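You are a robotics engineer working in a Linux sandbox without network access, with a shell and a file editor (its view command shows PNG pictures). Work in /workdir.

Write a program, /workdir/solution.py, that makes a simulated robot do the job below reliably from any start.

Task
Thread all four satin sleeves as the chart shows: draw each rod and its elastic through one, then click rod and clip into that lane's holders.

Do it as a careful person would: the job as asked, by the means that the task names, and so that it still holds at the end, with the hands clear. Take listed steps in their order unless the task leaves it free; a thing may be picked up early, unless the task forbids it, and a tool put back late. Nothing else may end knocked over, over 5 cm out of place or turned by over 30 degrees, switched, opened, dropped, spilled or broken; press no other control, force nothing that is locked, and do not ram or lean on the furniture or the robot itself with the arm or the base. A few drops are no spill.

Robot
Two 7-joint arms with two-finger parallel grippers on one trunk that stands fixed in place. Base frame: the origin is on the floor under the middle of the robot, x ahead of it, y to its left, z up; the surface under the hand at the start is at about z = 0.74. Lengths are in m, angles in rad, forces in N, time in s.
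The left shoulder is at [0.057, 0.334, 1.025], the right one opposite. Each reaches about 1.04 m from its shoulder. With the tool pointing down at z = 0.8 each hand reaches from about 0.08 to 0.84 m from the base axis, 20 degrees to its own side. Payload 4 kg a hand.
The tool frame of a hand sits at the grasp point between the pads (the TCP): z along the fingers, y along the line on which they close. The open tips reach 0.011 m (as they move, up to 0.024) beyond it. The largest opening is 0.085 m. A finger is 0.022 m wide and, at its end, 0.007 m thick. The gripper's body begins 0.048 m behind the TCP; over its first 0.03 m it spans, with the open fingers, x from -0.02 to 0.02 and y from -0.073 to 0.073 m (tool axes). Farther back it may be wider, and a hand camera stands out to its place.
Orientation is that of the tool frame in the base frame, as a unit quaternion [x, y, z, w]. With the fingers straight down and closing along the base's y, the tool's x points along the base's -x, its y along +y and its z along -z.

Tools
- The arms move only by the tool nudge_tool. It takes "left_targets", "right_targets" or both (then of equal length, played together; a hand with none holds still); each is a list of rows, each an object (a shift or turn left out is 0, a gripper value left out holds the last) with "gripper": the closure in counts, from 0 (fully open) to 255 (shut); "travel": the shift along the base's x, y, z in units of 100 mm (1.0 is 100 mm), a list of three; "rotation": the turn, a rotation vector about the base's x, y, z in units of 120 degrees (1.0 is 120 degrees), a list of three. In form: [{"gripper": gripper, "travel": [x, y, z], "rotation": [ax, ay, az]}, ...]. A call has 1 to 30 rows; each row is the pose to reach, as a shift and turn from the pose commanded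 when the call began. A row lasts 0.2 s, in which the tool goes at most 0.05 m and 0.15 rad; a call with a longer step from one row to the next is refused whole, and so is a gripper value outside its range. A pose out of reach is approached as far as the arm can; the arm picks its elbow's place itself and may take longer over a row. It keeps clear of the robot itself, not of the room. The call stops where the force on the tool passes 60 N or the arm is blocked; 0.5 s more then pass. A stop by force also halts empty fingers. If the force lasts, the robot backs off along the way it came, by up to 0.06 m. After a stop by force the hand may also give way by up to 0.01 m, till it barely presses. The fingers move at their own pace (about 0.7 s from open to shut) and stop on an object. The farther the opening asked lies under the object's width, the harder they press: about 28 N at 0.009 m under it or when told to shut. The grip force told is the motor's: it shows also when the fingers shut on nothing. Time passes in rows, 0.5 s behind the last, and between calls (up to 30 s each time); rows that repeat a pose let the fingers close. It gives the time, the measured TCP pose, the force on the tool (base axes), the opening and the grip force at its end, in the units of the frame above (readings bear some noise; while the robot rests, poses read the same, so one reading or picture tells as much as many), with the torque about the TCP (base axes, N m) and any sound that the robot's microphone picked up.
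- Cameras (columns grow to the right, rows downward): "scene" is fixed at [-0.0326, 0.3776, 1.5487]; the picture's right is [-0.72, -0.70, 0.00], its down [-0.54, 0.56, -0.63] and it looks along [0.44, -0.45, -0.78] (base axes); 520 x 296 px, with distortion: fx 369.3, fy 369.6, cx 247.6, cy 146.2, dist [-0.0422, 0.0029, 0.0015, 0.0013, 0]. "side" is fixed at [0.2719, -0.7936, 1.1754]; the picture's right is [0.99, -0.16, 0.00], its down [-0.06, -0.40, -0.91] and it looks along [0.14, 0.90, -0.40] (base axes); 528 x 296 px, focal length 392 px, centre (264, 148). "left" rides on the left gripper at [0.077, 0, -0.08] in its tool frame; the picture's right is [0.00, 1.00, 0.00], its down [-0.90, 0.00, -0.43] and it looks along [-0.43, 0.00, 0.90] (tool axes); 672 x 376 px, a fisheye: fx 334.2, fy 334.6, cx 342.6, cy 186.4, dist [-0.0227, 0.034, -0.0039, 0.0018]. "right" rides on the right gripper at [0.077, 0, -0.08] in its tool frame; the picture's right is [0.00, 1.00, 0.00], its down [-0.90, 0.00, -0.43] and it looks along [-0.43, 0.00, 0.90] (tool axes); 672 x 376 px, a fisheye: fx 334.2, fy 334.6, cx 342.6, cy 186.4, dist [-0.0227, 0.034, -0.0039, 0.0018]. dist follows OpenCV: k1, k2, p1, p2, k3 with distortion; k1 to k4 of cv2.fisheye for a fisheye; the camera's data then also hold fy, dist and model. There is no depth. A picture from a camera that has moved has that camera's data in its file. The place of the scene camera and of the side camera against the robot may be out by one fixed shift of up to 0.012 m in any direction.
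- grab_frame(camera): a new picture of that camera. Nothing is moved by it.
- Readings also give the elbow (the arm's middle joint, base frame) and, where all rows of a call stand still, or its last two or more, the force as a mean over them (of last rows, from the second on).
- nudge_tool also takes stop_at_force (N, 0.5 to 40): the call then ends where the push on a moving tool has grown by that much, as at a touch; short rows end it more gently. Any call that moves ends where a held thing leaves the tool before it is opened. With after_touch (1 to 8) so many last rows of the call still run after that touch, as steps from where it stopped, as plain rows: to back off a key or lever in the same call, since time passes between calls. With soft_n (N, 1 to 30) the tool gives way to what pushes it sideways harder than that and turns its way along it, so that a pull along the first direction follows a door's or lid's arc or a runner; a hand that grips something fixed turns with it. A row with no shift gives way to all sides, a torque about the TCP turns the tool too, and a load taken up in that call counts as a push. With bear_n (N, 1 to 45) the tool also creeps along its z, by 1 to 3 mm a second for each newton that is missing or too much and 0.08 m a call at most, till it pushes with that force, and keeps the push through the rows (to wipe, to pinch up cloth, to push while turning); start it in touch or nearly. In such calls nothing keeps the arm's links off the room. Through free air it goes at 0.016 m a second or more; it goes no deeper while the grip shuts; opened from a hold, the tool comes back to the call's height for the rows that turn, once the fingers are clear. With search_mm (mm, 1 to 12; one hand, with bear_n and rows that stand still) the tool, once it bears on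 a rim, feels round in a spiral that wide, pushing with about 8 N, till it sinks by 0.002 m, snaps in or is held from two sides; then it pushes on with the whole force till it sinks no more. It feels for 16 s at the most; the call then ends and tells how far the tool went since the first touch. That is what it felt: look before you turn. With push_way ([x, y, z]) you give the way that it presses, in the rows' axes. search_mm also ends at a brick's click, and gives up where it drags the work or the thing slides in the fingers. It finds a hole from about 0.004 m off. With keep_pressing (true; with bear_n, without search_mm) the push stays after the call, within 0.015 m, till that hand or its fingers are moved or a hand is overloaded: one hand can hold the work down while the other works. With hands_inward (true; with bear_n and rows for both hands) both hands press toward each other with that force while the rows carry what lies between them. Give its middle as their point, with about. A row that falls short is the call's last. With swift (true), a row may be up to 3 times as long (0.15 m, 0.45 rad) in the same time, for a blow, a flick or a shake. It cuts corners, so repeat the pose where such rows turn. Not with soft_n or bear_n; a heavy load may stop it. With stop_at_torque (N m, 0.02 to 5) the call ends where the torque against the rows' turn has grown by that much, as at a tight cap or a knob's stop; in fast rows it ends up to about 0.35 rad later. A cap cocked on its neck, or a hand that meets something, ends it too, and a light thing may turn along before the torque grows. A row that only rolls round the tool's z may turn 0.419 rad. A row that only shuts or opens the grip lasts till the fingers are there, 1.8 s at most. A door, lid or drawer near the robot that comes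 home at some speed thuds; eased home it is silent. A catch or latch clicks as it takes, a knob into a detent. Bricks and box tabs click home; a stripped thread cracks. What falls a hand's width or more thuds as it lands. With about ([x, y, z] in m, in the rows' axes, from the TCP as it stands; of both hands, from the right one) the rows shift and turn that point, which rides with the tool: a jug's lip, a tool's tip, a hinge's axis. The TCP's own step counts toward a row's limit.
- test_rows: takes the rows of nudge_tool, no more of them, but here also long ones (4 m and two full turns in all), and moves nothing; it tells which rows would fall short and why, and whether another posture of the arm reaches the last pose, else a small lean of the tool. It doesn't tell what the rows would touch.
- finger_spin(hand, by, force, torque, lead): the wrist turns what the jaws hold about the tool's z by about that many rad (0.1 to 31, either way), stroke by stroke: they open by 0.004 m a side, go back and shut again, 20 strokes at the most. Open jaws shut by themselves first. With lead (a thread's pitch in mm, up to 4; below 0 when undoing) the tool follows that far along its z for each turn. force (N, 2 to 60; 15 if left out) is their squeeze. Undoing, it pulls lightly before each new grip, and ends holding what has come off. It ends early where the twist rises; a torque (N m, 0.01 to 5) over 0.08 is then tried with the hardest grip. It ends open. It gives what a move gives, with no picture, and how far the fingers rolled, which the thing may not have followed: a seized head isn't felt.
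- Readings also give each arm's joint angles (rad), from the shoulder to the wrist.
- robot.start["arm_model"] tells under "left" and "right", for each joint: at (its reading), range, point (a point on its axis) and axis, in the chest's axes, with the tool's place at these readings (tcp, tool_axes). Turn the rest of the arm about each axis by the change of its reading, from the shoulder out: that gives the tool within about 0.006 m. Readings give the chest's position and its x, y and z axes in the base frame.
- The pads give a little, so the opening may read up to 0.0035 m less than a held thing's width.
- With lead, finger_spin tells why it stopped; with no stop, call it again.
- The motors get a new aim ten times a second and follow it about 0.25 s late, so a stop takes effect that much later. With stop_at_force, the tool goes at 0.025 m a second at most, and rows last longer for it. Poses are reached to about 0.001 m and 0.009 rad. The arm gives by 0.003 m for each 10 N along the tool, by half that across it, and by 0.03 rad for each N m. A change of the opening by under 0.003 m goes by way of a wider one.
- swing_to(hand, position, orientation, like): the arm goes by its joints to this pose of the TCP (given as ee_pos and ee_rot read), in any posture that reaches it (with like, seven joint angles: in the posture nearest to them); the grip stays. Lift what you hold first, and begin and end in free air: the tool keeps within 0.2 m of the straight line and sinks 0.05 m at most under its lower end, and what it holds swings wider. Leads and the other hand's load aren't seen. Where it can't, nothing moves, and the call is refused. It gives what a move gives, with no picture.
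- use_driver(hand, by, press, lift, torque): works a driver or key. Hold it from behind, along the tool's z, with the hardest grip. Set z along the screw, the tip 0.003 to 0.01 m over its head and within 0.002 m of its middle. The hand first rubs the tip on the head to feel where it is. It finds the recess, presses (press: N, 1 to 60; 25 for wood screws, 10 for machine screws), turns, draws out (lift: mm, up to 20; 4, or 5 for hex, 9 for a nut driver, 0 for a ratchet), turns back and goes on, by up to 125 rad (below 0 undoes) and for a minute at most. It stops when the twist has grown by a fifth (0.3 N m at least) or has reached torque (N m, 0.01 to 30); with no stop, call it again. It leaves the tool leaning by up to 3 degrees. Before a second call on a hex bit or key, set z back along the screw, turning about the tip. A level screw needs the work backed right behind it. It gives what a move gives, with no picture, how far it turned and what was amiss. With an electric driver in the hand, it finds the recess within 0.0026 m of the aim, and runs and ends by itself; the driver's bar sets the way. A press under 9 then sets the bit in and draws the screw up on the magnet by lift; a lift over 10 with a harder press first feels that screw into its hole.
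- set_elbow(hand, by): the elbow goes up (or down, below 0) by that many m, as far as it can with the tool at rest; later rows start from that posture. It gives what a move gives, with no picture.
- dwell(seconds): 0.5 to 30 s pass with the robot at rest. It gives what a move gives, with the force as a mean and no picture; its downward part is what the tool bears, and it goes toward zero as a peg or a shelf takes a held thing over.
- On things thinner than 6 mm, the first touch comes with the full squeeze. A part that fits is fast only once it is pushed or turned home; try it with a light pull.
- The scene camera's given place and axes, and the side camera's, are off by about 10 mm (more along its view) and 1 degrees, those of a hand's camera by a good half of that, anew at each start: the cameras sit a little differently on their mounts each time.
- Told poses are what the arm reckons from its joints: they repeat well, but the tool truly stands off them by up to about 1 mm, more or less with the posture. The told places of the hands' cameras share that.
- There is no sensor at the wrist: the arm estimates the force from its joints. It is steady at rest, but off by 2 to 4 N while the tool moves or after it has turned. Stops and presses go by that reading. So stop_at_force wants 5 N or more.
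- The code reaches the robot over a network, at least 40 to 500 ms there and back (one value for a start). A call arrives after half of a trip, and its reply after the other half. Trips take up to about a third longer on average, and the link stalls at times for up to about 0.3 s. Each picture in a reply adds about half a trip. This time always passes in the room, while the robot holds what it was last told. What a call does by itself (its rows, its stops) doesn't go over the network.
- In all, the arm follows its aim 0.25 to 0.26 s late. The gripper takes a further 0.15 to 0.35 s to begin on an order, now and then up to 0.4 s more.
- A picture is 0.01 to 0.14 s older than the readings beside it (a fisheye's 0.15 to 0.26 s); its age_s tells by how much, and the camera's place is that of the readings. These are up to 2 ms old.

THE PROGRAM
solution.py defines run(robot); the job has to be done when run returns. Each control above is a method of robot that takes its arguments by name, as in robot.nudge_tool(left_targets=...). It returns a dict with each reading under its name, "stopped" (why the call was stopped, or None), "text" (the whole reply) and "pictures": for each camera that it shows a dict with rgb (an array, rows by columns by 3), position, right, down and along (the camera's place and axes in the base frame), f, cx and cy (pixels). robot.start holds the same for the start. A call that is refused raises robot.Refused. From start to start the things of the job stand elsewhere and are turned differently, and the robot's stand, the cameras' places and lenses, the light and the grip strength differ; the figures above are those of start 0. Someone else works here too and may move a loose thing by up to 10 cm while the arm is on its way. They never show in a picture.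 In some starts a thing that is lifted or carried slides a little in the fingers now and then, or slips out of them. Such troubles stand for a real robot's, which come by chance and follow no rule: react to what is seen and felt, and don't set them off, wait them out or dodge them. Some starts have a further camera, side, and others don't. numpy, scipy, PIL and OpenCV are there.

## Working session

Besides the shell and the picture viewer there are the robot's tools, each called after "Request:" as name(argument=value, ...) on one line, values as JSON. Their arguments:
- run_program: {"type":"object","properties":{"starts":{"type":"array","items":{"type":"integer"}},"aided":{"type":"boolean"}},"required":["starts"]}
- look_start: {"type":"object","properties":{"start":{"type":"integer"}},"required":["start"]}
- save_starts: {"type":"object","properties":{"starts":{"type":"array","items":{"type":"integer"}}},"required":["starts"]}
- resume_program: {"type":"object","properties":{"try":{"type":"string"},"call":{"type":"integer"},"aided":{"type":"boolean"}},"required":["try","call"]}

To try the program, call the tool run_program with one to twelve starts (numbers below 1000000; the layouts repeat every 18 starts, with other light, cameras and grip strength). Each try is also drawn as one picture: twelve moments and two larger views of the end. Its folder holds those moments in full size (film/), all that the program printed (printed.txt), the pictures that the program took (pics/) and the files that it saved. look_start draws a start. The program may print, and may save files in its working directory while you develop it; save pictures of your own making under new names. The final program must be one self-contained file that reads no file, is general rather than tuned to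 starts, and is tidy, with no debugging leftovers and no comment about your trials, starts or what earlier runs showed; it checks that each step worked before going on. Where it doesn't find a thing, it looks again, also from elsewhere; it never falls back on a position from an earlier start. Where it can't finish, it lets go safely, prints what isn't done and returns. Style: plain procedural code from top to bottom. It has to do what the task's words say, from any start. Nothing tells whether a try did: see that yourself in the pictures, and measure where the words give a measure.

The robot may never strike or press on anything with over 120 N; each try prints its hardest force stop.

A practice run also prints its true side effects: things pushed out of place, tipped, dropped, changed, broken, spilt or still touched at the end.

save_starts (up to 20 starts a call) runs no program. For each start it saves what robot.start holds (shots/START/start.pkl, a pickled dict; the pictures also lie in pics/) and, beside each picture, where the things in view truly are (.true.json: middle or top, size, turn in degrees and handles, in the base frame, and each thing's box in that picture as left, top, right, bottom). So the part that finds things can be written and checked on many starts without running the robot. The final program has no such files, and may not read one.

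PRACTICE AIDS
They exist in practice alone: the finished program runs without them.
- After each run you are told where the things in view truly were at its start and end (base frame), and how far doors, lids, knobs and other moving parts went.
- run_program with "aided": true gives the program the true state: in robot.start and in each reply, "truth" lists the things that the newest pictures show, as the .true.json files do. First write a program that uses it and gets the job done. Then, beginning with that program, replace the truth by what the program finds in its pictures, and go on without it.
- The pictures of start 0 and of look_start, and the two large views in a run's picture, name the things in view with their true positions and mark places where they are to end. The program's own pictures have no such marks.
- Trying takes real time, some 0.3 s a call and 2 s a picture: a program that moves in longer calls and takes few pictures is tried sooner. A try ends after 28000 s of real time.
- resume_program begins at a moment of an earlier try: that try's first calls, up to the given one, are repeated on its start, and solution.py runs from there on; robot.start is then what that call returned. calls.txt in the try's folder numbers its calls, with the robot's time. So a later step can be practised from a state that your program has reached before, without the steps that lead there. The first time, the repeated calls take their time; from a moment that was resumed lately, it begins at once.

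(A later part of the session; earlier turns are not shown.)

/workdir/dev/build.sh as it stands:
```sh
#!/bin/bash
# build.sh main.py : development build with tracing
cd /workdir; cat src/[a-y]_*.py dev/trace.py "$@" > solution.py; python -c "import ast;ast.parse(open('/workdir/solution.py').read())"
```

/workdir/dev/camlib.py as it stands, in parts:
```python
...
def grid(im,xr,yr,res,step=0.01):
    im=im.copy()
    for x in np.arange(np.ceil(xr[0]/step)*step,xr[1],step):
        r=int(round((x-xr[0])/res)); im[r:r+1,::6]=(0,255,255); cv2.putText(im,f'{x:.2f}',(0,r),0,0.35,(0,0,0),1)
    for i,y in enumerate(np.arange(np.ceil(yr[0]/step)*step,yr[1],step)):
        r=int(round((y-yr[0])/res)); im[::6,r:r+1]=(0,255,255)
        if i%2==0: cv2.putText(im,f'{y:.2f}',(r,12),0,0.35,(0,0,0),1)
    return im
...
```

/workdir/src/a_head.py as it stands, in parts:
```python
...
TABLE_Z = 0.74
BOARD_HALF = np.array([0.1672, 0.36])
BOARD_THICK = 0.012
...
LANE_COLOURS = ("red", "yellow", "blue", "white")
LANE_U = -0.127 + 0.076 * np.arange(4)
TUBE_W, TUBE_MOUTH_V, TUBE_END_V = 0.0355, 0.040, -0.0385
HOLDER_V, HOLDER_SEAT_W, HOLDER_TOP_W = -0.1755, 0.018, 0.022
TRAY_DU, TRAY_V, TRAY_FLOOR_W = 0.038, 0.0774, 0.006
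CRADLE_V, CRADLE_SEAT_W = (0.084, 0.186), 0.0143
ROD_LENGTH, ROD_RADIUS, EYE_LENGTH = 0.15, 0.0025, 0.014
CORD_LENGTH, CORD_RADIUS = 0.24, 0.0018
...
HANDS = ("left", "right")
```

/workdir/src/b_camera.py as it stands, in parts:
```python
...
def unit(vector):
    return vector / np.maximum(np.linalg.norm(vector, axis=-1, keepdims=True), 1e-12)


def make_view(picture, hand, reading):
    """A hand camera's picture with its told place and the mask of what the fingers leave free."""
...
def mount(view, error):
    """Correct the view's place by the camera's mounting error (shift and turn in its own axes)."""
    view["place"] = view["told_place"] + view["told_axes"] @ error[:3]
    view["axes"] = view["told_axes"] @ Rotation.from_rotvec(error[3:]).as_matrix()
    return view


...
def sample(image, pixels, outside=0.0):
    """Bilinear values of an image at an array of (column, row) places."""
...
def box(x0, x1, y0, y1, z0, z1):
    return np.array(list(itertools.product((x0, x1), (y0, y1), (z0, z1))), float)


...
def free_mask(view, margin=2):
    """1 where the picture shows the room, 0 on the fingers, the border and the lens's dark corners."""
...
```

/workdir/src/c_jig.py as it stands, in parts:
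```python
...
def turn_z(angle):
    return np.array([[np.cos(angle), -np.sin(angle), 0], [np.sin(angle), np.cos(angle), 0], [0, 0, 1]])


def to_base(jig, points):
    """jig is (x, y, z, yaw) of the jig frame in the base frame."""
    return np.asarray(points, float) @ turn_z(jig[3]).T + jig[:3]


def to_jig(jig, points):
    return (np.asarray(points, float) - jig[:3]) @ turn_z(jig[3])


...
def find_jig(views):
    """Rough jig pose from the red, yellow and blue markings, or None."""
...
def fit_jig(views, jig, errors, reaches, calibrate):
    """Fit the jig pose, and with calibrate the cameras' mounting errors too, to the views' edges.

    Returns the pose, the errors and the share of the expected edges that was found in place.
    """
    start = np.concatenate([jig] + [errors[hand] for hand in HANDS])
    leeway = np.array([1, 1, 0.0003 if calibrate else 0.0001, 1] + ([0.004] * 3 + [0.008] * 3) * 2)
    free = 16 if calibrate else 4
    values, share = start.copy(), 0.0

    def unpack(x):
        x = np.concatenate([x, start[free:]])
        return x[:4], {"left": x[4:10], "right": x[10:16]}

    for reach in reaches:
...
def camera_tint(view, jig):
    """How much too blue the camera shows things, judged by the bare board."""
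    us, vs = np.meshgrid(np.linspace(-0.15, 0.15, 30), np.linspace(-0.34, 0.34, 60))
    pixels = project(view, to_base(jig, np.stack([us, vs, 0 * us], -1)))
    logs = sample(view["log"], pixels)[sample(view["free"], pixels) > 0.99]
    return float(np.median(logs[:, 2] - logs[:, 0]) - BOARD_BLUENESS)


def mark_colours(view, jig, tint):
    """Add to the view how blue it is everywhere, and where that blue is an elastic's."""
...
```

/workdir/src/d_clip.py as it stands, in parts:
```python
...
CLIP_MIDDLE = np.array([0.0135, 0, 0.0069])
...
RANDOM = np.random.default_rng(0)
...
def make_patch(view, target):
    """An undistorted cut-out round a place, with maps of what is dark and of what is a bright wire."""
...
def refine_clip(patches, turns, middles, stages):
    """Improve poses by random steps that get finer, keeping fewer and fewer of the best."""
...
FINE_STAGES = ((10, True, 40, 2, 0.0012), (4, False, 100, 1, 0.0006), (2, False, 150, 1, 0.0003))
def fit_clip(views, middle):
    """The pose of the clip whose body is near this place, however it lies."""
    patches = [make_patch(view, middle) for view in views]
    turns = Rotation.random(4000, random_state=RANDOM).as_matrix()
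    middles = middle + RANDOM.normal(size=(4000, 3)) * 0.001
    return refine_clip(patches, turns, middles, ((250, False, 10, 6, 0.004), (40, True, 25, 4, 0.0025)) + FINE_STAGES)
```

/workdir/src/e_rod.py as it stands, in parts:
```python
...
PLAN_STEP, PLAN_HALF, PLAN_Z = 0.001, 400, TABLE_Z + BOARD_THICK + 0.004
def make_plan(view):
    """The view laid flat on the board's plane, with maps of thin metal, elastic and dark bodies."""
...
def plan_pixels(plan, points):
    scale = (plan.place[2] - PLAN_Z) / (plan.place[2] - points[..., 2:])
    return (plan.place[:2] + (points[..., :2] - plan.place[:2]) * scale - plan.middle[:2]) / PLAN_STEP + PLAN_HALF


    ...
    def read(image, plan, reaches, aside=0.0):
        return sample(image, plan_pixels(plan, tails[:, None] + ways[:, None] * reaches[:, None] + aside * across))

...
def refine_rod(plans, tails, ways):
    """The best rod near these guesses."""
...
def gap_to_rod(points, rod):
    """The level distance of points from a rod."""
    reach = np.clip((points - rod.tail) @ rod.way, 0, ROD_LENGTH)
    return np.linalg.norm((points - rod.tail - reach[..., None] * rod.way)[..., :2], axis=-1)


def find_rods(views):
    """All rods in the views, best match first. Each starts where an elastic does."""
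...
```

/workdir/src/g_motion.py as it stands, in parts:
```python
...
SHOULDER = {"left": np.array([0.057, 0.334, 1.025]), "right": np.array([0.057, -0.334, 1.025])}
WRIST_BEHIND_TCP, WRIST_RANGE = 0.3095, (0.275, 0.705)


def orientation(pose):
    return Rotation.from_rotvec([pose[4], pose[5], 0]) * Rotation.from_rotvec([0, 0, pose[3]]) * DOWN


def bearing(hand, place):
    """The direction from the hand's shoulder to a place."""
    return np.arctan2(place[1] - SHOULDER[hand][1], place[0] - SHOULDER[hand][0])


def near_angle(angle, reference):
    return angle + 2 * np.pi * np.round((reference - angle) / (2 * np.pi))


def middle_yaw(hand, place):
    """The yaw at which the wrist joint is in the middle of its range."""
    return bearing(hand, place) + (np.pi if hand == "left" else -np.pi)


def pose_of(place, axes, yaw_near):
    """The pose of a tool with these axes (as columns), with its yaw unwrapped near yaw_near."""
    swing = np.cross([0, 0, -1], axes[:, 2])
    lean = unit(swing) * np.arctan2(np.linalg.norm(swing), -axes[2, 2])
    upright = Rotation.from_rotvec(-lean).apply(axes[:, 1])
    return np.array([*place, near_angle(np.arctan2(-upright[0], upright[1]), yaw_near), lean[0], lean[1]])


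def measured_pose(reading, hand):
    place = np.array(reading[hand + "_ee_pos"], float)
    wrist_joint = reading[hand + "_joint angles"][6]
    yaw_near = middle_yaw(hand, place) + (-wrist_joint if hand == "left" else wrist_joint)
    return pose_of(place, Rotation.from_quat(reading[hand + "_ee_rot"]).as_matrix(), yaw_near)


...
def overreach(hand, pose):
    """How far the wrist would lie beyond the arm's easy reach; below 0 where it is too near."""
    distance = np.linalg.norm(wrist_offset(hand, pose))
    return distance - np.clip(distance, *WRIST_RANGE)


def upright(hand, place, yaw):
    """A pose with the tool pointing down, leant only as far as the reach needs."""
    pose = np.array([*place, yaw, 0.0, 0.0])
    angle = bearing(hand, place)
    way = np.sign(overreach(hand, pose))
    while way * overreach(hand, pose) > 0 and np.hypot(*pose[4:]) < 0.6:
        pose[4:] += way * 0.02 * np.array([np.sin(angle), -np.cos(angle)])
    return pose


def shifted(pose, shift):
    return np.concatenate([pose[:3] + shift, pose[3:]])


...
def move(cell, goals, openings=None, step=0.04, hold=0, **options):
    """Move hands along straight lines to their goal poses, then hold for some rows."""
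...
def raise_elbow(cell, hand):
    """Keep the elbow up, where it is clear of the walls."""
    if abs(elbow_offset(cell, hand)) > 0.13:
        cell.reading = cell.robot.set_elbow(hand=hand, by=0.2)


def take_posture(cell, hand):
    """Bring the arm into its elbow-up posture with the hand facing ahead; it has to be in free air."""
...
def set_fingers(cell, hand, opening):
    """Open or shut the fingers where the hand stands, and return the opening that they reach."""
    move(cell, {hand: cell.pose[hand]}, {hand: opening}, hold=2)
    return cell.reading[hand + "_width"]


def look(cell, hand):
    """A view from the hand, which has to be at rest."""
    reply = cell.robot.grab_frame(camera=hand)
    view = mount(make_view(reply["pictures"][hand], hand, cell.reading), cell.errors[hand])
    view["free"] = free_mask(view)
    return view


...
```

View /workdir/v/m.png

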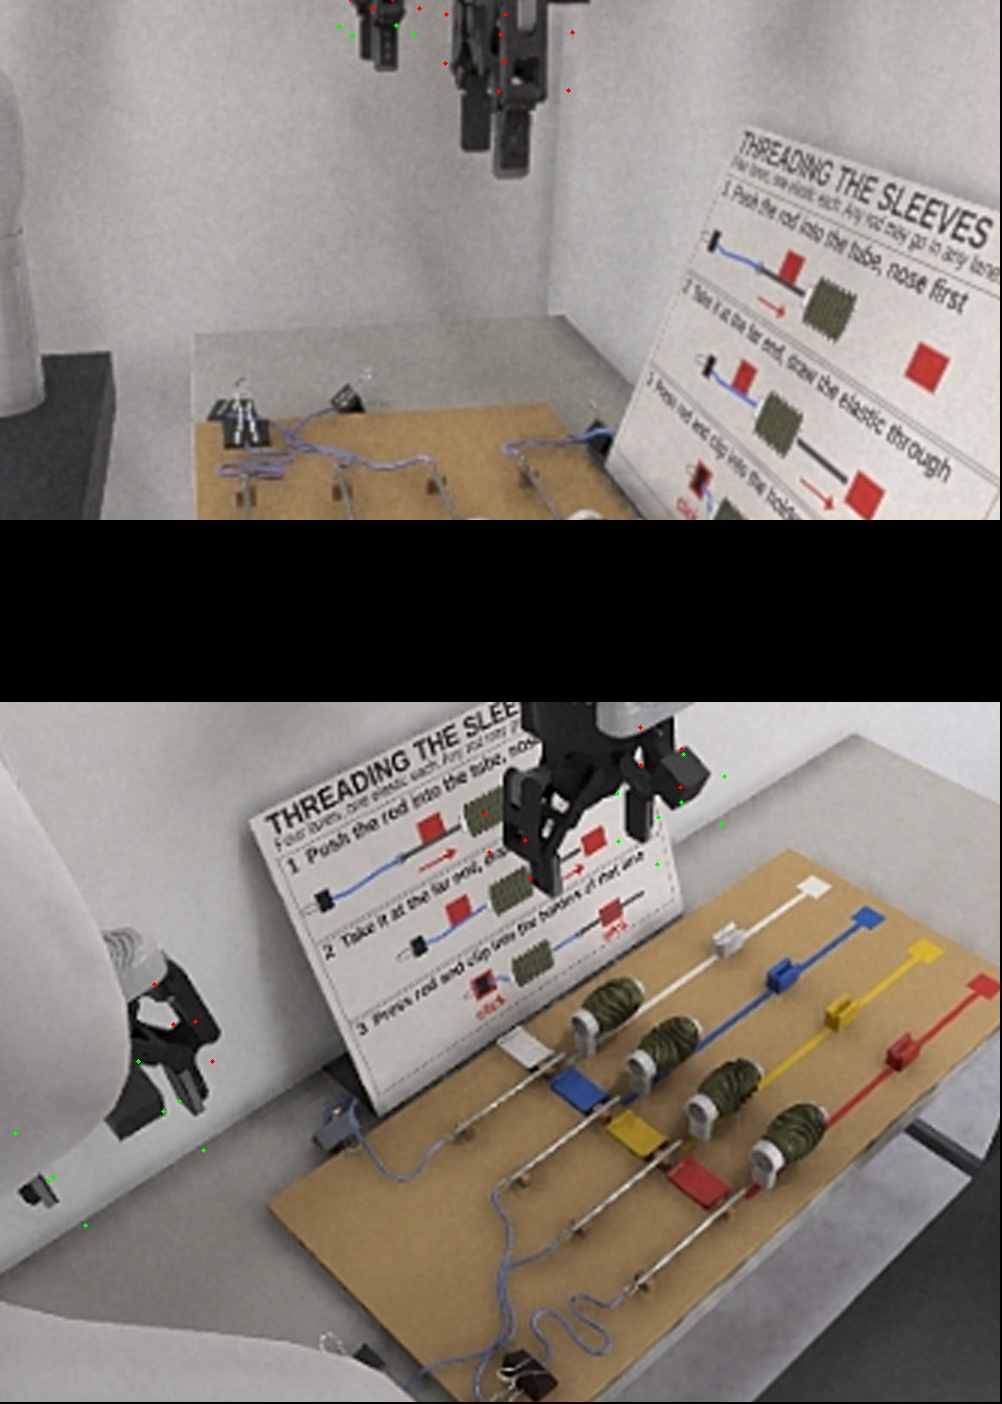

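```bash
cd /workdir; python - <<'E'
s=open('src/g_motion.py').read()
a=s.index("def upright("); b=s.index("def shifted(")
s=s[:a]+'''def chart_gap(jig, pose):
    """How far the gripper and its camera keep off the chart that leans behind the last lane."""
    u, v, w = to_jig(jig, orientation(pose).apply(HAND_CORNERS) + pose[:3]).T
    return np.min(np.where(v < 0.3, 0.168 + 0.32 * (w + BOARD_THICK), 0.26) - u)


def upright(cell, hand, place, yaw, depth=0.0):
    """A pose with the tool pointing down at a place that lies depth beyond the TCP.

    The tool leans only as far as the arm's reach and the chart make it.
    """
    pose = np.array([*place, yaw, 0.0, 0.0])
    angle = bearing(hand, place)
    way = np.sign(overreach(hand, pose))
    while np.hypot(*pose[4:]) < 0.6:
        pose[:3] = place - orientation(pose).apply([0, 0, depth])
        if chart_gap(cell.jig, pose) < 0.006:
            pose[5] -= 0.02
        elif way * overreach(hand, pose) > 0:
            pose[4:] += way * 0.02 * np.array([np.sin(angle), -np.cos(angle)])
        else:
            break
    return pose


def over(cell, hand, place, yaw=None):
    """The upright pose at a place in the jig frame; by default the camera faces away from the tubes."""
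    yaw = WORK_YAW[hand] if yaw is None else yaw
    return upright(cell, hand, to_base(cell.jig, place), cell.jig[3] + yaw)


def fitting_yaw(hand, place, yaw):
    """The yaw, or its opposite where the wrist joint can't turn that far."""
    middle = middle_yaw(hand, place)
    return near_angle(yaw if abs(near_angle(yaw, middle) - middle) < YAW_RANGE else yaw + np.pi, middle)


def grip_on(pose, place, axes):
    """Where a held thing's frame lies in the tool frame."""
    tool = orientation(pose).as_matrix()
    return SimpleNamespace(place=(place - pose[:3]) @ tool, axes=tool.T @ axes)


def held_frame(cell, hand):
    """The place and axes of what the hand holds."""
    tool = orientation(cell.pose[hand]).as_matrix()
    return cell.pose[hand][:3] + tool @ cell.grip[hand].place, tool @ cell.grip[hand].axes


def carrying(cell, hand, place, axes):
    """The pose that brings the held thing's frame to this place and these axes."""
    tool = axes @ cell.grip[hand].axes.T
    return pose_of(place - tool @ cell.grip[hand].place, tool, middle_yaw(hand, place))


'''+s[b:]
s=s.replace("WRIST_BEHIND_TCP, WRIST_RANGE = 0.3095, (0.275, 0.705)\n","""WRIST_BEHIND_TCP, WRIST_RANGE, YAW_RANGE = 0.3095, (0.275, 0.705), 2.6
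WORK_YAW = {"left": np.pi / 2, "right": -np.pi / 2}
HAND_CORNERS = np.vstack([box(-0.02, 0.02, -0.073, 0.073, -0.1, -0.048), box(0.062, 0.097, -0.018, 0.018, -0.11, -0.072)])
SAFE_W = 0.11                # with the TCP this high, the fingers pass over all that is on the board


class Mishap(Exception):
    \"\"\"A step didn't work; it may be tried again.\"\"\"
""")
a=s.index("def look(cell")
s=s[:a]+'''def go(cell, goals, openings=None, **options):
    """A move that has to end at its goals."""
    stop = move(cell, goals, openings, **options)
    if stop:
        raise Mishap(stop)


def rise(cell, hand):
    """Lift the hand straight up to the safe height."""
    short = cell.jig[2] + SAFE_W - cell.pose[hand][2]
    if short > 0.015:
        go(cell, {hand: shifted(cell.pose[hand], [0, 0, short])}, step=0.025)


def travel(cell, hand, goal, opening=None, step=0.04):
    """Go through free air to a pose at about the safe height or above, and come to rest there."""
    rise(cell, hand)
    go(cell, {hand: goal}, None if opening is None else {hand: opening}, step=step, hold=1)
    raise_elbow(cell, hand)


def look(cell, hand):
    """A view from the hand, which has to be at rest."""
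    reply = cell.robot.grab_frame(camera=hand)
    view = mount(make_view(reply["pictures"][hand], hand, cell.reading), cell.errors[hand])
    view["free"] = free_mask(view)
    return view if cell.jig is None else mark_colours(view, cell.jig, cell.tint[hand])


def look_from(cell, hand, poses, opening=None, step=0.04):
    views = []
    for pose in poses:
        travel(cell, hand, pose, opening, step)
        views.append(look(cell, hand))
    return views
'''
open('src/g_motion.py','w').write(s)

s=open('src/c_jig.py').read()
s=s.replace("leeway = np.array([1, 1, 0.0003 if calibrate else 0.0001, 1] + ([0.004] * 3 + [0.008] * 3) * 2)",
"leeway = np.array(([1, 1, 0.0003, 1] if calibrate else [0.001, 0.001, 0.00003, 0.002]) + ([0.004] * 3 + [0.008] * 3) * 2)")
open('src/c_jig.py','w').write(s)

s=open('src/d_clip.py').read()
s+='''

def refit_clip(views, origin, axes):
    """The pose of a clip that is about where it is expected."""
    middle = origin + axes @ CLIP_MIDDLE
    patches = [make_patch(view, middle) for view in views]
    noise = RANDOM.normal(size=(600, 6)) * RANDOM.uniform(0, 1, (600, 1)) * 0.004
    turns = Rotation.from_rotvec(noise[:, :3] * 60).as_matrix() @ axes
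    return refine_clip(patches, turns, middle + noise[:, 3:], ((20, False, 30, 4, 0.002), (8, False, 60, 2, 0.0012)) + FINE_STAGES[1:])


def is_clip(clip):
    return clip is not None and clip.outline > 0.15 and clip.outline + clip.wires > 0.75
'''
open('src/d_clip.py','w').write(s)

s=open('src/e_rod.py').read()
s+='''

def cord_on_rod(views, rod):
    """Whether an elastic lies across the rod's shaft."""
    shaft = rod.tail + np.arange(0.02, ROD_LENGTH - 0.004, 0.002)[:, None] * rod.way
    maps = np.array([sample(view["plan"].maps, plan_pixels(view["plan"], shaft)) for view in views])
    return np.max((maps[..., 1] * maps[..., 2]).sum(0) / (maps[..., 2].sum(0) + 0.2)) > 0.55


def find_nose(views, jig, lane):
    """The rod that sticks out of the tube's far end, or None."""
    exit_place = np.array([LANE_U[lane], TUBE_END_V, TUBE_REST_W])
    lengths, sides, heights = (grid.ravel() for grid in np.meshgrid(
        np.arange(0.012, ROD_LENGTH, 0.0005), np.linspace(-0.09, 0.09, 7), np.linspace(-0.2, 0.08, 8)))
    ways = unit(np.stack([sides, -np.ones_like(sides), heights], 1)) @ turn_z(jig[3]).T
    noses = to_base(jig, exit_place) + ways * lengths[:, None]
    shafts = noses[:, None] - ways[:, None] * (np.linspace(0.05, 0.8, 8) * lengths[:, None])[..., None]
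    tips = noses[:, None] + ways[:, None] * np.array([-0.004, -0.0015, 0.0015, 0.004])[:, None]
    scores = np.zeros(len(noses))
    for view in views:
        plan = make_plan(view)
        scores += sample(plan.maps, plan_pixels(plan, shafts))[..., 0].mean(1) / len(views)
        scores += sample(plan.maps, plan_pixels(plan, tips))[..., 0] @ [0.5, 0.5, -0.5, -0.5] / len(views)
    best = scores.argmax()
    if scores[best] < 0.8:
        return None
    return SimpleNamespace(nose=noses[best], way=ways[best], tail=noses[best] - ways[best] * ROD_LENGTH, shaft=scores[best])


def find_clip(views, near, within):
    """The clip whose dark body is nearest to a place, or None."""
    lines = []
    for view in views:
        plan = make_plan(view)
        points = plan.points[plan.dark > 0]
        distances = np.linalg.norm((points - near)[:, :2], axis=1)
        if len(points) and distances.min() < within:
            spot = points[distances.argmin()]
            for _ in range(5):
                spot = points[np.linalg.norm(points - spot, axis=1) < 0.028].mean(0)
            lines.append((plan.place, unit(spot - plan.place)))
    if not lines:
        return None
    weights, sums = np.diag([0, 0, 0.01]), np.array([0, 0, 0.01 * (PLAN_Z + 0.005)])
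    for place, way in lines:
        across = np.eye(3) - np.outer(way, way)
        weights, sums = weights + across, sums + across @ place
    clip = fit_clip(views, np.linalg.solve(weights, sums))
    return clip if is_clip(clip) else None
'''
open('src/e_rod.py','w').write(s)
s=open('src/a_head.py').read()
s=s.replace("TUBE_W, TUBE_MOUTH_V, TUBE_END_V = 0.0355, 0.040, -0.0385","TUBE_W, TUBE_REST_W, TUBE_MOUTH_V, TUBE_END_V = 0.0355, 0.030, 0.040, -0.0385")
open('src/a_head.py','w').write(s)
E
cat > src/h_survey.py <<'E'


# ---------------------------------------------------------------- knowing where the jig stands

LOOK_OUTS = ({"left": (0.33, 0.22, 1.08), "right": (0.33, -0.2, 1.08)},
             {"left": (0.42, 0.10, 1.12), "right": (0.42, -0.34, 1.12)},
             {"left": (0.32, 0.36, 1.12), "right": (0.32, -0.08, 1.12)})
CALIBRATION_POSES = ({"left": ((-0.03, 0.30, 0.22), 180), "right": ((-0.02, -0.2, 0.18), -180)},
                     {"left": ((0.0, 0.22, 0.2), 30), "right": ((0.0, -0.22, 0.18), -30)},
                     {"left": ((0.0, 0.16, 0.27), 90), "right": ((0.0, -0.2, 0.25), -90)},
                     {"left": ((0.0, 0.13, 0.11), 90), "right": ((0.0, -0.18, 0.11), -90)})
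PARKING = {"left": (0.0, 0.28, 0.18), "right": (0.0, -0.29, 0.15)}


def locate_jig(cell):
    """Find the jig from high above, wherever it stands. Returns the views that showed it."""
    for places in LOOK_OUTS:
        for hand in HANDS:
            move(cell, {hand: shifted(cell.pose[hand], [0, 0, max(0, 0.97 - cell.pose[hand][2])])})
        move(cell, {hand: np.array([*places[hand], near_angle(0, cell.pose[hand][3]), 0, 0]) for hand in HANDS}, hold=2)
        for hand in HANDS:
            take_posture(cell, hand)
        move(cell, dict(cell.pose))
        views = [look(cell, hand) for hand in HANDS]
        jig = find_jig(views)
        if jig is not None:
            jig, errors, share = fit_jig(views, jig, cell.errors, (12, 6, 3), True)
            if share > 0.5 and abs(jig[2] - TABLE_Z - BOARD_THICK) < 0.003:
                cell.jig = jig
                return views, errors
    raise Mishap("the jig isn't to be seen")


def calibrate(cell):
    """Find the jig, and from several views of it how the hand cameras sit and what tint they have."""
    views, cell.errors = locate_jig(cell)
    for poses in CALIBRATION_POSES:
        go(cell, {hand: over(cell, hand, place, np.radians(yaw)) for hand, (place, yaw) in poses.items()}, hold=2)
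        for hand in HANDS:
            raise_elbow(cell, hand)
        views += [look(cell, hand) for hand in HANDS]
    jig, errors, share = fit_jig(views, cell.jig, {hand: np.zeros(6) for hand in HANDS}, (6, 3, 2), True)
    if share < 0.7:
        raise Mishap("the views of the jig don't agree")
    cell.jig, cell.errors = jig, errors
    cell.tint = {view["hand"]: camera_tint(view, jig) for view in views}


def check_jig(cell, views):
    """Refresh the jig's pose from views of it; it is loose, and may have been shifted."""
    jig, _, share = fit_jig(views, cell.jig, cell.errors, (6, 3, 2), False)
    if share < 0.45:
        cell.jig_lost = True
        raise Mishap("the jig has moved")
    cell.jig = jig


def park(cell, hand):
    travel(cell, hand, over(cell, hand, PARKING[hand]), 0.085)
E
cat > src/i_feed.py <<'E'


# ---------------------------------------------------------------- step 1: the rod goes into the tube
# A held rod's frame has its origin at the tail and its first axis toward the nose.

ROD_SEARCH = (((0.07, 0.12, 0.19), (-0.06, 0.17, 0.19)),
              ((-0.05, 0.36, 0.19), (0.07, 0.42, 0.19)),
              ((0.08, 0.27, 0.15), (-0.08, 0.26, 0.15), (0.0, 0.02, 0.2), (0.0, 0.54, 0.19)))
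HANG_W, TOW_W, TOW_BACK = 0.345, 0.15, 0.235
PUSH_END_V = TUBE_MOUTH_V + 0.014


def rod_axes(way):
    across = unit(np.cross([0, 0, 1], way))
    return np.stack([way, across, np.cross(way, across)], 1)


def rod_pose(cell, hand, tail, heading=-np.pi / 2):
    """The pose that holds the rod level, with its tail at a place in the jig frame.

    The tool rolls about the rod as far as the arm's reach and the chart make it.
    """
    poses = []
    for roll in sorted(np.linspace(-0.5, 0.5, 41), key=abs):
        level = Rotation.from_rotvec([roll, 0, 0]).as_matrix()
        poses.append(carrying(cell, hand, to_base(cell.jig, tail), turn_z(cell.jig[3] + heading) @ level))
    return min(poses, key=lambda pose: abs(overreach(hand, pose)) + 3 * max(0, 0.006 - chart_gap(cell.jig, pose))
               + 0.03 * np.hypot(*pose[4:]))


def floor_under(cell, place):
    """The height of the board or of the table under a place."""
    on_board = np.all(np.abs(to_jig(cell.jig, place)[:2]) < BOARD_HALF + 0.012)
    return cell.jig[2] if on_board else TABLE_Z


def choose_rod(cell, lane, count):
    """Look over the loose end for the rods that are left. Returns the best to take, all of them and the views."""
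    views, rods = [], []
    for places in ROD_SEARCH:
        views += look_from(cell, "left", [over(cell, "left", place) for place in places], 0.085)
        if len(views) == len(places):
            check_jig(cell, views)
        rods = [rod for rod in find_rods(views) if to_jig(cell.jig, rod.tail)[1] > TUBE_END_V]
        if len(rods) >= count or (rods and len(views) >= 4):
            break
    if not rods:
        raise Mishap("no loose rod is to be seen")

    def drawback(rod):
        middle = to_jig(cell.jig, (rod.tail + rod.nose) / 2)
        at_home = np.linalg.norm(middle[:2] - [LANE_U[lane], np.mean(CRADLE_V)]) < 0.02
        cradled = abs(middle[2] - CRADLE_SEAT_W) < 0.006 and abs(middle[1] - np.mean(CRADLE_V)) < 0.02
        shunned = sum(gap_to_rod(place, rod) < 0.01 for place in cell.failed_grips)
        return 2 * cord_on_rod(views, rod) + (0 if at_home else 1 if cradled else 0.6) + 0.5 * shunned - rod.shaft - rod.ends

    return min(rods, key=drawback), rods, views


def inspect_rod(cell, hand, rod):
    """Measure a rod from close by. Returns it with the views."""
    across = rod_axes(rod.way)[:, 1]
    yaw = fitting_yaw(hand, rod.tail, np.arctan2(-rod.way[1], -rod.way[0]))
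    middle = (rod.tail + rod.nose) / 2 + np.array([np.cos(yaw), np.sin(yaw), 0]) * 0.005
    poses = [upright(cell, hand, np.array([*(middle + side * across)[:2], cell.jig[2] + 0.12]), yaw) for side in (-0.04, 0.04)]
    views = look_from(cell, hand, sorted(poses, key=lambda pose: np.linalg.norm(pose[:3] - cell.pose[hand][:3])), 0.085)
    rod = refine_rod([make_plan(view) for view in views], rod.tail[None], rod.way[None])
    if rod.shaft < 0.3 or rod.ends < 0.2:
        cell.failed_grips.append(middle)
        raise Mishap("the rod isn't where it was seen")
    return rod, views


def clear_reach(cell, views, rod, reaches):
    """Of these distances from the tail, the first at which the fingertips have the most room."""
    along, aside = np.meshgrid(np.linspace(-0.012, 0.012, 9), np.array([-15, -12, -9, -6, 6, 9, 12, 15]) / 1000)
    footprint = np.stack([along.ravel(), aside.ravel(), 0 * along.ravel()], 1) @ rod_axes(rod.way).T
    costs = []
    for number, reach in enumerate(reaches):
        place = rod.tail + reach * rod.way
        maps = np.array([sample(view["plan"].maps, plan_pixels(view["plan"], place + footprint)) for view in views])
        shunned = sum(np.linalg.norm(place - failed) < 0.005 for failed in cell.failed_grips)
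        costs.append(maps[..., :2].max(2).min(0).mean() + 0.01 * number + 0.1 * shunned)
    return reaches[int(np.argmin(costs))]


def grip_rod(cell, hand, rod, reach, opening=0.02):
    """Grip a rod at this distance from its tail."""
    place = rod.tail + reach * rod.way
    floor = floor_under(cell, place)
    lying = place[2] - floor < 0.009
    if lying:
        place[2] = floor + ROD_RADIUS
    yaw = fitting_yaw(hand, place, np.arctan2(-rod.way[1], -rod.way[0]))
    pose = upright(cell, hand, place, yaw, 0.0215 if lying else 0.0157)
    back = -orientation(pose).apply([0, 0, 1])
    travel(cell, hand, shifted(pose, [0, 0, 0.07]), opening)
    go(cell, {hand: shifted(pose, back * 0.035)}, hold=1)
    if not rod_is_there(look(cell, hand), rod):
        raise Mishap("the rod has been moved")
    cell.failed_grips.append(place)
    stop = move(cell, {hand: shifted(pose, -back * (0.004 if lying else 0))}, step=0.004, stop_at_force=7)
    short = (cell.pose[hand][:3] - pose[:3]) @ back
    if stop and short > 0.003 + 0.015 * np.hypot(*pose[4:]):
        raise Mishap("the fingers met something beside the rod")
    if lying:
        move(cell, {hand: shifted(pose, back * max(short + 0.0003, -0.001))})
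    if not 0.003 < set_fingers(cell, hand, 0) < 0.0065:
        raise Mishap("the fingers didn't close on the rod alone")
    cell.failed_grips.pop()
    way = unit(rod.way * [1, 1, 0 if lying and abs(rod.way[2]) < 0.05 else 1])
    closing = orientation(cell.pose[hand]).apply([0, 1, 0])
    level = unit(closing * [1, 1, 0])
    way = unit(way - level * (way @ level))
    cell.grip[hand] = grip_on(cell.pose[hand], place - reach * way, rod_axes(way))


def rod_is_there(view, rod):
    plan = make_plan(view)
    across = rod_axes(rod.way)[:, 1]
    shaft = np.linspace(rod.tail, rod.nose, 30)[:, None] + np.array([-0.002, 0, 0.002])[:, None] * across
    maps = sample(plan.maps, plan_pixels(plan, shaft))
    seen = maps[..., 2].min(1) > 0.99
    return seen.sum() < 4 or maps[seen, :, 0].max(1).mean() > 0.3


def landing_place(cell, lane, views, rods):
    """A place on the board where the clip can be set down and towed a little toward the tubes."""
    clutter = [view["plan"].points[::3, ::3][view["plan"].dark[::3, ::3] > 0] for view in views]
    clutter = to_jig(cell.jig, np.vstack(clutter + [np.linspace(rod.tail, rod.nose, 20) for rod in rods]))
    clutter = clutter[(clutter[:, 1] > 0.22) & (np.abs(clutter[:, 0]) < BOARD_HALF[0])]
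    tree = cKDTree(np.vstack([clutter[:, :2], [[1, 1]]]))

    def room(place):
        track = np.stack([np.full(8, place[0]), place[1] + np.linspace(-0.06, 0.01, 8)], 1)
        return min(tree.query(track)[0].min(), 0.065) - 0.05 * abs(place[0] - LANE_U[lane]) - 0.2 * abs(place[1] - 0.305)

    return max(itertools.product(np.linspace(-0.09, 0.09, 19), (0.275, 0.29, 0.305, 0.32)), key=room)


def glide(cell, hand, goal, seconds):
    """Move for a whole number of seconds, which is the period of the hanging clip's swing."""
    start = cell.pose[hand]
    seconds = max(seconds, int(np.ceil(np.linalg.norm((goal - start)[3:]) / 0.6)), int(np.ceil(np.linalg.norm((goal - start)[:3]) / 0.15)))
    stop = play(cell, {hand: list(np.linspace(start, goal, 5 * seconds + 1)[1:])})
    if stop:
        raise Mishap(stop)


def hang_and_land(cell, place, heading):
    """Lift the rod till its clip hangs free of the others, set the clip down and tip it toward the tubes.

    Returns the clip as it then lies, or None.
    """
    u, v = place
    glide(cell, "left", rod_pose(cell, "left", (u, v, 0.17), heading), 2)
    glide(cell, "left", rod_pose(cell, "left", (u, v, HANG_W), heading), 4)
    cell.reading = cell.robot.dwell(seconds=3)
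    glide(cell, "left", rod_pose(cell, "left", (u, v, 0.275), heading), 2)
    arc = np.radians([20, 40, 58])
    for back, w in zip(0.245 * np.sin(arc), 0.02 + 0.245 * np.cos(arc)):
        glide(cell, "left", rod_pose(cell, "left", (u, v - back, w), heading), 1)
    glide(cell, "left", rod_pose(cell, "left", (u, v - TOW_BACK, TOW_W), heading), 1)
    tail = held_frame(cell, "left")[0]
    views = look_from(cell, "left", [over(cell, "left", (u + side, v - 0.11, 0.14)) for side in (-0.055, 0.055)], step=0.025)
    clip = find_clip(views, to_base(cell.jig, (u, v - 0.04, 0)), 0.08)
    return clip if clip and abs(np.linalg.norm(clip.origin - tail) - CORD_LENGTH + 0.005) < 0.03 else None


def lay_clip_upright(cell, place):
    """Hang and land the clip till it lies on its base with the mouth toward the tubes."""
    turn = 0.0
    for _ in range(6):
        heading = -np.pi / 2 + turn
        for change in (0, 0.25, -0.25, 0.5, -0.5, 0.75, -0.75):
            pose = rod_pose(cell, "left", (*place, HANG_W), heading + change)
            if abs(pose[3] - middle_yaw("left", pose)) < YAW_RANGE - 0.15:
                break
        clip = hang_and_land(cell, place, heading + change)
        if clip is None:
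            continue
        if clip.axes[2, 2] > 0.85:
            return clip
        mouth = unit(np.array([*-clip.axes[:2, 0], 0]))
        hanging = Rotation.align_vectors([[0, 0, -1]], [clip.axes[:, 0]])[0].apply(-clip.axes[:, 2])
        turn += change + near_angle(cell.jig[3] - np.pi / 2 - np.arctan2(hanging[1], hanging[0]), 0)
    raise Mishap("the clip won't lie on its base")


def push_rod_in(cell, lane):
    """Push the held rod into the tube, taking it again farther back till its nose is out at the far end."""
    u = LANE_U[lane]
    start_v = TUBE_MOUTH_V + ROD_LENGTH + 0.015
    travel(cell, "left", rod_pose(cell, "left", (u, start_v, 0.09)), step=0.025)
    go(cell, {"left": rod_pose(cell, "left", (u, start_v, TUBE_W))}, step=0.01, stop_at_force=7)
    reach = abs(cell.grip["left"].place @ cell.grip["left"].axes[:, 0])
    go(cell, {"left": rod_pose(cell, "left", (u, PUSH_END_V + reach, TUBE_W))}, step=0.005, stop_at_force=7)
    pushed = rod_pose(cell, "left", (u, PUSH_END_V + reach, TUBE_REST_W + 0.002))
    go(cell, {"left": pushed})
    cell.grip["left"], cell.stage = None, "fed"
    set_fingers(cell, "left", 0.013)
    if reach > 0.031:
        go(cell, {"left": shifted(pushed, turn_z(cell.jig[3]) @ [0, reach - 0.028, -0.001])}, step=0.01)
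        set_fingers(cell, "left", 0)
        move(cell, {"left": pushed}, step=0.005, stop_at_force=7)
        set_fingers(cell, "left", 0.013)
    rise(cell, "left")


def feed_rod(cell, lane, count):
    """Take a loose rod, bring its clip to a clear place and push the rod into the lane's tube."""
    park(cell, "right")
    rod, rods, views = choose_rod(cell, lane, count)
    place = landing_place(cell, lane, views, [other for other in rods if other is not rod])
    rod, views = inspect_rod(cell, "left", rod)
    cradled = abs(to_jig(cell.jig, rod.tail)[2] - CRADLE_SEAT_W) < 0.005
    reach = clear_reach(cell, views, rod, (0.042, 0.048, 0.054) if cradled else (0.042, 0.035, 0.049, 0.028, 0.056))
    grip_rod(cell, "left", rod, reach)
    rise(cell, "left")
    cell.clip_place = lay_clip_upright(cell, place).middle
    push_rod_in(cell, lane)
E
cat > src/j_finish.py <<'E'


# ---------------------------------------------------------------- steps 2 and 3: draw through and click home

HANDLE_GRIP = np.array([0.033, 0, 0.035])
CARRY_W, HOVER_V = 0.026, TRAY_V - 0.0122


def seated_clip(cell, lane, shift=(0, 0, 0)):
    """The origin and axes of a clip in the lane's tray, or shifted from there in the jig frame."""
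    place = np.array([LANE_U[lane] + TRAY_DU, HOVER_V, TRAY_FLOOR_W]) + shift
    return to_base(cell.jig, place), turn_z(cell.jig[3] + np.pi / 2)


def inspect_clip(cell):
    """Find the lane's clip from close by, near where it was last known to be."""
    for height, within in ((0.11, 0.04), (0.2, 0.13)):
        u, v, _ = to_jig(cell.jig, cell.clip_place)
        places = [(np.clip(u + side, -0.15, 0.15), v + 0.01, height) for side in (-0.04, 0.04)]
        clip = find_clip(look_from(cell, "left", [over(cell, "left", place) for place in places], 0.085), cell.clip_place, within)
        if clip:
            cell.clip_place = clip.middle
            return clip if height < 0.15 else inspect_clip(cell)
    raise Mishap("the clip isn't to be seen")


def measure_held_clip(cell):
    """See how the clip sits in the left hand. Returns the view."""
    view = look(cell, "left")
    clip = refit_clip([view], *held_frame(cell, "left"))
    if not is_clip(clip):
        raise Mishap("the clip isn't in the hand as it should be")
    cell.grip["left"] = grip_on(cell.pose["left"], clip.origin, clip.axes)
    return view


def take_clip(cell, lane):
    """Grip the clip's upper handle, with the tool leant as it will have to be over the tray."""
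    clip = inspect_clip(cell)
    if clip.axes[2, 2] < 0.8:
        raise Mishap("the clip doesn't lie on its base")
    origin, axes = seated_clip(cell, lane)
    at_tray = upright(cell, "left", origin + axes @ HANDLE_GRIP, cell.jig[3] + WORK_YAW["left"], 0.014)
    cell.grip["left"] = grip_on(at_tray, origin, axes)
    pose, grip, cell.grip["left"] = carrying(cell, "left", clip.origin, clip.axes), cell.grip["left"], None
    back = -orientation(pose).apply([0, 0, 1])
    travel(cell, "left", shifted(pose, back * 0.05), 0.03)
    check = refit_clip([look(cell, "left")], clip.origin, clip.axes)
    if not is_clip(check) or np.linalg.norm((check.middle - clip.middle)[:2]) > 0.005:
        raise Mishap("the clip has been moved")
    go(cell, {"left": pose}, step=0.005, stop_at_force=7)
    if not 0.009 < set_fingers(cell, "left", 0) < 0.016:
        raise Mishap("the fingers didn't close on the clip's handle")
    cell.grip["left"] = grip
    go(cell, {"left": shifted(pose, [0, 0, cell.jig[2] + CARRY_W - clip.origin[2]])}, step=0.01, hold=1)
    measure_held_clip(cell)


def take_nose(cell, lane):
    """Grip the rod near its nose at the far end of the tube."""
    u = LANE_U[lane]
    views = look_from(cell, "right", [over(cell, "right", (u + side, -0.125, 0.11)) for side in (0.04, -0.045)], 0.085)
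    check_jig(cell, views)
    rod = find_nose(views, cell.jig, lane)
    if rod is None:
        raise Mishap("the rod's nose isn't to be seen")
    out = TUBE_END_V - to_jig(cell.jig, rod.nose)[1]
    grip_rod(cell, "right", rod, ROD_LENGTH - np.clip(out - 0.0155, 0.002, 0.045))


def draw_through(cell, lane):
    """Pull the rod out to its holder while the clip follows to its tray, with little slack between."""
    u, final_v = LANE_U[lane], HOLDER_V + ROD_LENGTH / 2
    tail_v = to_jig(cell.jig, held_frame(cell, "right")[0])[1]
    go(cell, {"right": rod_pose(cell, "right", (u, tail_v - 0.003, TUBE_W - 0.001))}, step=0.01)
    mouth = to_base(cell.jig, (u, TUBE_MOUTH_V, TUBE_W))
    for ahead in (0.09, 0.0):
        origin, axes = seated_clip(cell, lane, (0, ahead, CARRY_W - TRAY_FLOOR_W))
        if to_jig(cell.jig, held_frame(cell, "left")[0])[1] < HOVER_V + ahead and ahead:
            continue
        reach = TUBE_MOUTH_V - CORD_LENGTH + 0.03 + np.linalg.norm(origin - mouth)
        tail_v = min(tail_v, max(reach, final_v)) if ahead else final_v
        go(cell, {"left": carrying(cell, "left", origin, axes), "right": rod_pose(cell, "right", (u, tail_v, TUBE_W - 0.001))},
           step=0.012, hold=1)


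def clicked(cell):
    return "snap" in cell.sounds or "click" in cell.sounds


def press_rod(cell, lane):
    """Press the held rod into its holder till it clicks."""
    u, tail_v = LANE_U[lane], HOLDER_V + ROD_LENGTH / 2
    for along in (0, 0.003, -0.003, 0.006, -0.006):
        go(cell, {"right": rod_pose(cell, "right", (u, tail_v + along, HOLDER_TOP_W + 0.005))}, step=0.01)
        move(cell, {"right": rod_pose(cell, "right", (u, tail_v + along, HOLDER_SEAT_W - 0.002))}, step=0.002, hold=2, stop_at_force=10)
        if clicked(cell):
            cell.grip["right"], cell.stage = None, "drawn"
            set_fingers(cell, "right", 0.02)
            return rise(cell, "right")
    raise Mishap("the rod doesn't click into its holder")


def press_clip(cell, lane):
    """Press the held clip into its tray till it clicks."""
    for aside, along in ((0, 0), (0.0012, 0), (-0.0012, 0), (0, 0.002), (0, -0.002)):
        go(cell, {"left": carrying(cell, "left", *seated_clip(cell, lane, (0, 0, 0.012)))}, step=0.01, hold=1)
        check_jig(cell, [measure_held_clip(cell)])
        go(cell, {"left": carrying(cell, "left", *seated_clip(cell, lane, (aside, along, 0.008)))}, step=0.01, hold=1)
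        move(cell, {"left": carrying(cell, "left", *seated_clip(cell, lane, (aside, along, -0.003)))}, step=0.002, hold=2, stop_at_force=10)
        if clicked(cell):
            cell.grip["left"], cell.stage = None, "done"
            set_fingers(cell, "left", 0.025)
            return rise(cell, "left")
    raise Mishap("the clip doesn't click into its tray")


def recover(cell):
    """After a mishap: free and raise the hands that hold nothing."""
    for hand in HANDS:
        if cell.grip[hand] is not None and cell.reading[hand + "_width"] < 0.002:
            if hand == "left" and cell.stage != "loose":
                cell.clip_place = held_frame(cell, hand)[0]
            cell.grip[hand] = None
        if cell.grip[hand] is None:
            set_fingers(cell, hand, max(0.02, cell.reading[hand + "_width"] + 0.004) if cell.reading[hand + "_width"] < 0.03 else cell.reading[hand + "_width"])
            rise(cell, hand)


def put_down(cell, hand):
    """Set down what the hand holds, and let go of it."""
    if cell.grip[hand] is not None:
        place = held_frame(cell, hand)[0]
        if hand == "left" and cell.stage == "loose":
            move(cell, {hand: rod_pose(cell, hand, (0, 0.33, 0.08))}, step=0.02)
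        else:
            cell.clip_place = place if hand == "left" else cell.clip_place
        drop = held_frame(cell, hand)[0][2] - cell.jig[2] - ROD_RADIUS
        move(cell, {hand: shifted(cell.pose[hand], [0, 0, -drop])}, step=0.005, stop_at_force=6)
        cell.grip[hand] = None
        set_fingers(cell, hand, 0.025)
    rise(cell, hand)


def thread_lane(cell, lane, count):
    cell.stage, cell.failed_grips = "loose", []
    for _ in range(8):
        try:
            if cell.jig_lost:
                for hand in HANDS:
                    put_down(cell, hand)
                locate_jig(cell)
                cell.jig_lost = False
            if cell.stage == "loose":
                put_down(cell, "left")
                feed_rod(cell, lane, count)
            if cell.grip["left"] is None:
                take_clip(cell, lane)
            if cell.stage == "fed":
                if cell.grip["right"] is None:
                    take_nose(cell, lane)
                draw_through(cell, lane)
                press_rod(cell, lane)
            press_clip(cell, lane)
            return True
        except Mishap as mishap:
            print(f"{LANE_COLOURS[lane]} lane: {mishap}")
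            recover(cell)
    return False


def run(robot):
    cell = SimpleNamespace(robot=robot, reading=robot.start, jig=None, jig_lost=False, sounds="",
                           pose={hand: measured_pose(robot.start, hand) for hand in HANDS},
                           errors={hand: np.zeros(6) for hand in HANDS}, tint={hand: 0.0 for hand in HANDS},
                           grip={hand: None for hand in HANDS})
    calibrate(cell)
    for count, lane in zip((4, 3, 2, 1), (3, 2, 1, 0)):
        if not thread_lane(cell, lane, count):
            print(f"not done: {LANE_COLOURS[lane]} lane")
            break
    for hand in HANDS:
        put_down(cell, hand)
        park(cell, hand)
E
cat > dev/trace.py <<'E'


# ---- development tracing (not part of the final program)
import pickle, time, builtins, functools
_play = play
_log = open('log.txt', 'w')
def say(*a):
    builtins.print(*a, file=_log, flush=True)
def print(*a):
    say('PRINT', *a); builtins.print(*a)
TRACE = {'n': 0, 'cell': None, 'truth': None}
def _things(reply):
    t = reply.get('truth'); return t['things'] if isinstance(t, dict) else t
def mm(p): return (np.asarray(p) * 1000).round(1).tolist()
def J(p): return mm(to_jig(TRACE['cell'].jig, p))
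def play(cell, paths, openings=None, **options):
    TRACE['cell'] = cell
    out = _play(cell, paths, openings, **options)
    o = cell.reading
    extra = [l for l in o['text'].split('\n') if not l.startswith(('left_', 'right_', 'chest', 'time_s')) and 'allow a turn' not in l]
    for h in paths:
        p = np.array(o[h + '_ee_pos'])
        say('   .', o['time_s'], h[0], J(p) if cell.jig is not None else p, np.degrees(cell.pose[h][3:]).round(0).tolist(), 'F', o[h + '_ft_force'], 'w', o[h + '_width'], out or '', extra or '')
    return out
def look(cell, hand):
    reply = cell.robot.grab_frame(camera=hand)
    view = mount(make_view(reply["pictures"][hand], hand, cell.reading), cell.errors[hand])
    view['truth'] = _things(reply); view['id'] = TRACE['n']
    if view['truth']: TRACE['truth'] = view['truth']
    d = {k: v for k, v in view.items() if k not in ('log', 'free')}; d['jig'] = cell.jig; d['errors'] = cell.errors; d['time'] = cell.reading['time_s']; d['tint'] = cell.tint[hand]
    pickle.dump(d, open('v%03d.pkl' % TRACE['n'], 'wb'))
    say('   . view', TRACE['n'], hand)
    TRACE['n'] += 1
    view["free"] = free_mask(view)
    return view if cell.jig is None else mark_colours(view, cell.jig, cell.tint[hand])
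def _near(name, p):
    T = [t for t in TRACE['truth'] or [] if t['name'] == name]
    return min(T, key=lambda t: np.linalg.norm(np.array(t['centre']) - p)) if T else None
def _show(x):
    if isinstance(x, (list, tuple)): return '[' + ', '.join(s for s in map(_show, x) if s) + ']'
    if isinstance(x, dict): return ''
    if isinstance(x, SimpleNamespace) and hasattr(x, 'nose'):
        c = (x.tail + x.nose) / 2; t = _near('jig rod', c)
        s = 'rod %s>%s %.2f %.2f' % (J(x.tail), J(x.nose), x.shaft, getattr(x, 'ends', 0))
        return s + (' err %s yaw %.1f' % (mm(c - t['centre']), near_angle(np.arctan2(x.way[1], x.way[0]) - np.radians(t['yaw']), 0) * 57.3) if t else '')
    if isinstance(x, SimpleNamespace) and hasattr(x, 'wires'):
        c = x.origin + x.axes @ [0.0255, 0, 0.0195]; t = _near('stop clip', c)
        s = 'clip %s yaw %.0f tilt %.0f sc %.2f %.2f' % (J(x.origin), np.degrees(np.arctan2(-x.axes[1, 0], -x.axes[0, 0])), np.degrees(np.arccos(x.axes[2, 2])), x.outline, x.wires)
        return s + (' err %s true %s %s' % (mm(c - t['centre']), t['yaw'], t['tilt']) if t else '')
    return str(np.round(x, 4).tolist()) if isinstance(x, (float, np.ndarray, np.floating)) else str(x)
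def _wrap(name, show):
    f = globals()[name]
    def g(*a, **k):
        if not show: say('>', name, *[_show(x) for x in a[1:] if isinstance(x, (int, float, tuple))])
        out = f(*a, **k)
        if show: say('  =', name, _show(out if name != 'fit_jig' else (mm(out[0]), out[2])))
        return out
    globals()[name] = g
for _n in ('find_rods', 'inspect_rod', 'fit_clip', 'refit_clip', 'find_nose', 'landing_place', 'clear_reach', 'fit_jig', 'cord_on_rod'): _wrap(_n, True)
for _n in ('feed_rod', 'grip_rod', 'hang_and_land', 'push_rod_in', 'take_clip', 'take_nose', 'draw_through', 'press_rod', 'press_clip', 'recover'): _wrap(_n, False)
E
dev/build.sh
```

```text
(no output)
```

Request:
run_program(starts=[0], aided=true)

```text
start 0: the program ran to its end; ended at 365 s after 210 calls; force stops 0; side effects: none; picture: runs/014_start0/film.png
truly, at the start (base frame, m): elastic cord middle [0.305, 0.106, 0.755]; stop clip middle [0.298, 0.175, 0.771], turned -90.0 degrees; jig rod middle [0.292, -0.011, 0.766], turned -90.0 degrees; elastic cord middle [0.361, 0.16, 0.753]; stop clip middle [0.412, 0.257, 0.759], turned -169.0 degrees; jig rod middle [0.368, -0.011, 0.766], turned -90.0 degrees; elastic cord middle [0.361, 0.141, 0.757]; stop clip middle [0.295, 0.238, 0.765], turned -129.0 degrees; jig rod middle [0.444, -0.009, 0.767], turned -90.0 degrees; elastic cord middle [0.581, 0.102, 0.754]; stop clip middle [0.605, 0.121, 0.766], turned -1.0 degrees; jig rod middle [0.52, -0.011, 0.766], turned -90.0 degrees; threading jig middle [0.419, -0.146, 0.773], turned -90.0 degrees; threading chart middle [0.647, -0.13, 0.886], turned -90.0 degrees
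truly, at the end (base frame, m): elastic cord middle [0.305, 0.106, 0.755]; stop clip middle [0.298, 0.175, 0.771], turned -90.0 degrees; jig rod middle [0.292, -0.011, 0.766], turned -90.0 degrees; elastic cord middle [0.361, 0.161, 0.753]; stop clip middle [0.412, 0.257, 0.759], turned -169.0 degrees; jig rod middle [0.368, -0.011, 0.766], turned -90.0 degrees; elastic cord middle [0.356, 0.143, 0.756]; stop clip middle [0.291, 0.241, 0.764], turned -142.0 degrees; jig rod middle [0.444, -0.009, 0.766], turned -90.0 degrees; elastic cord middle [0.524, -0.072, 0.77]; stop clip middle [0.539, 0.073, 0.758], turned -104.0 degrees; jig rod middle [0.52, -0.257, 0.769], turned -90.0 degrees; threading jig middle [0.419, -0.146, 0.773], turned -90.0 degrees; threading chart middle [0.647, -0.13, 0.886], turned -90.0 degrees
white lane: the fingers didn't close on the rod alone
white lane: stopped in row 12 (left hand): the held thing left the tool; the commanded pose is now the measured one
white lane: the clip isn't to be seen
white lane: the clip isn't to be seen
white lane: the clip isn't to be seen
white lane: the clip isn't to be seen
white lane: the clip isn't to be seen
white lane: the clip isn't to be seen
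not done: white lane
```

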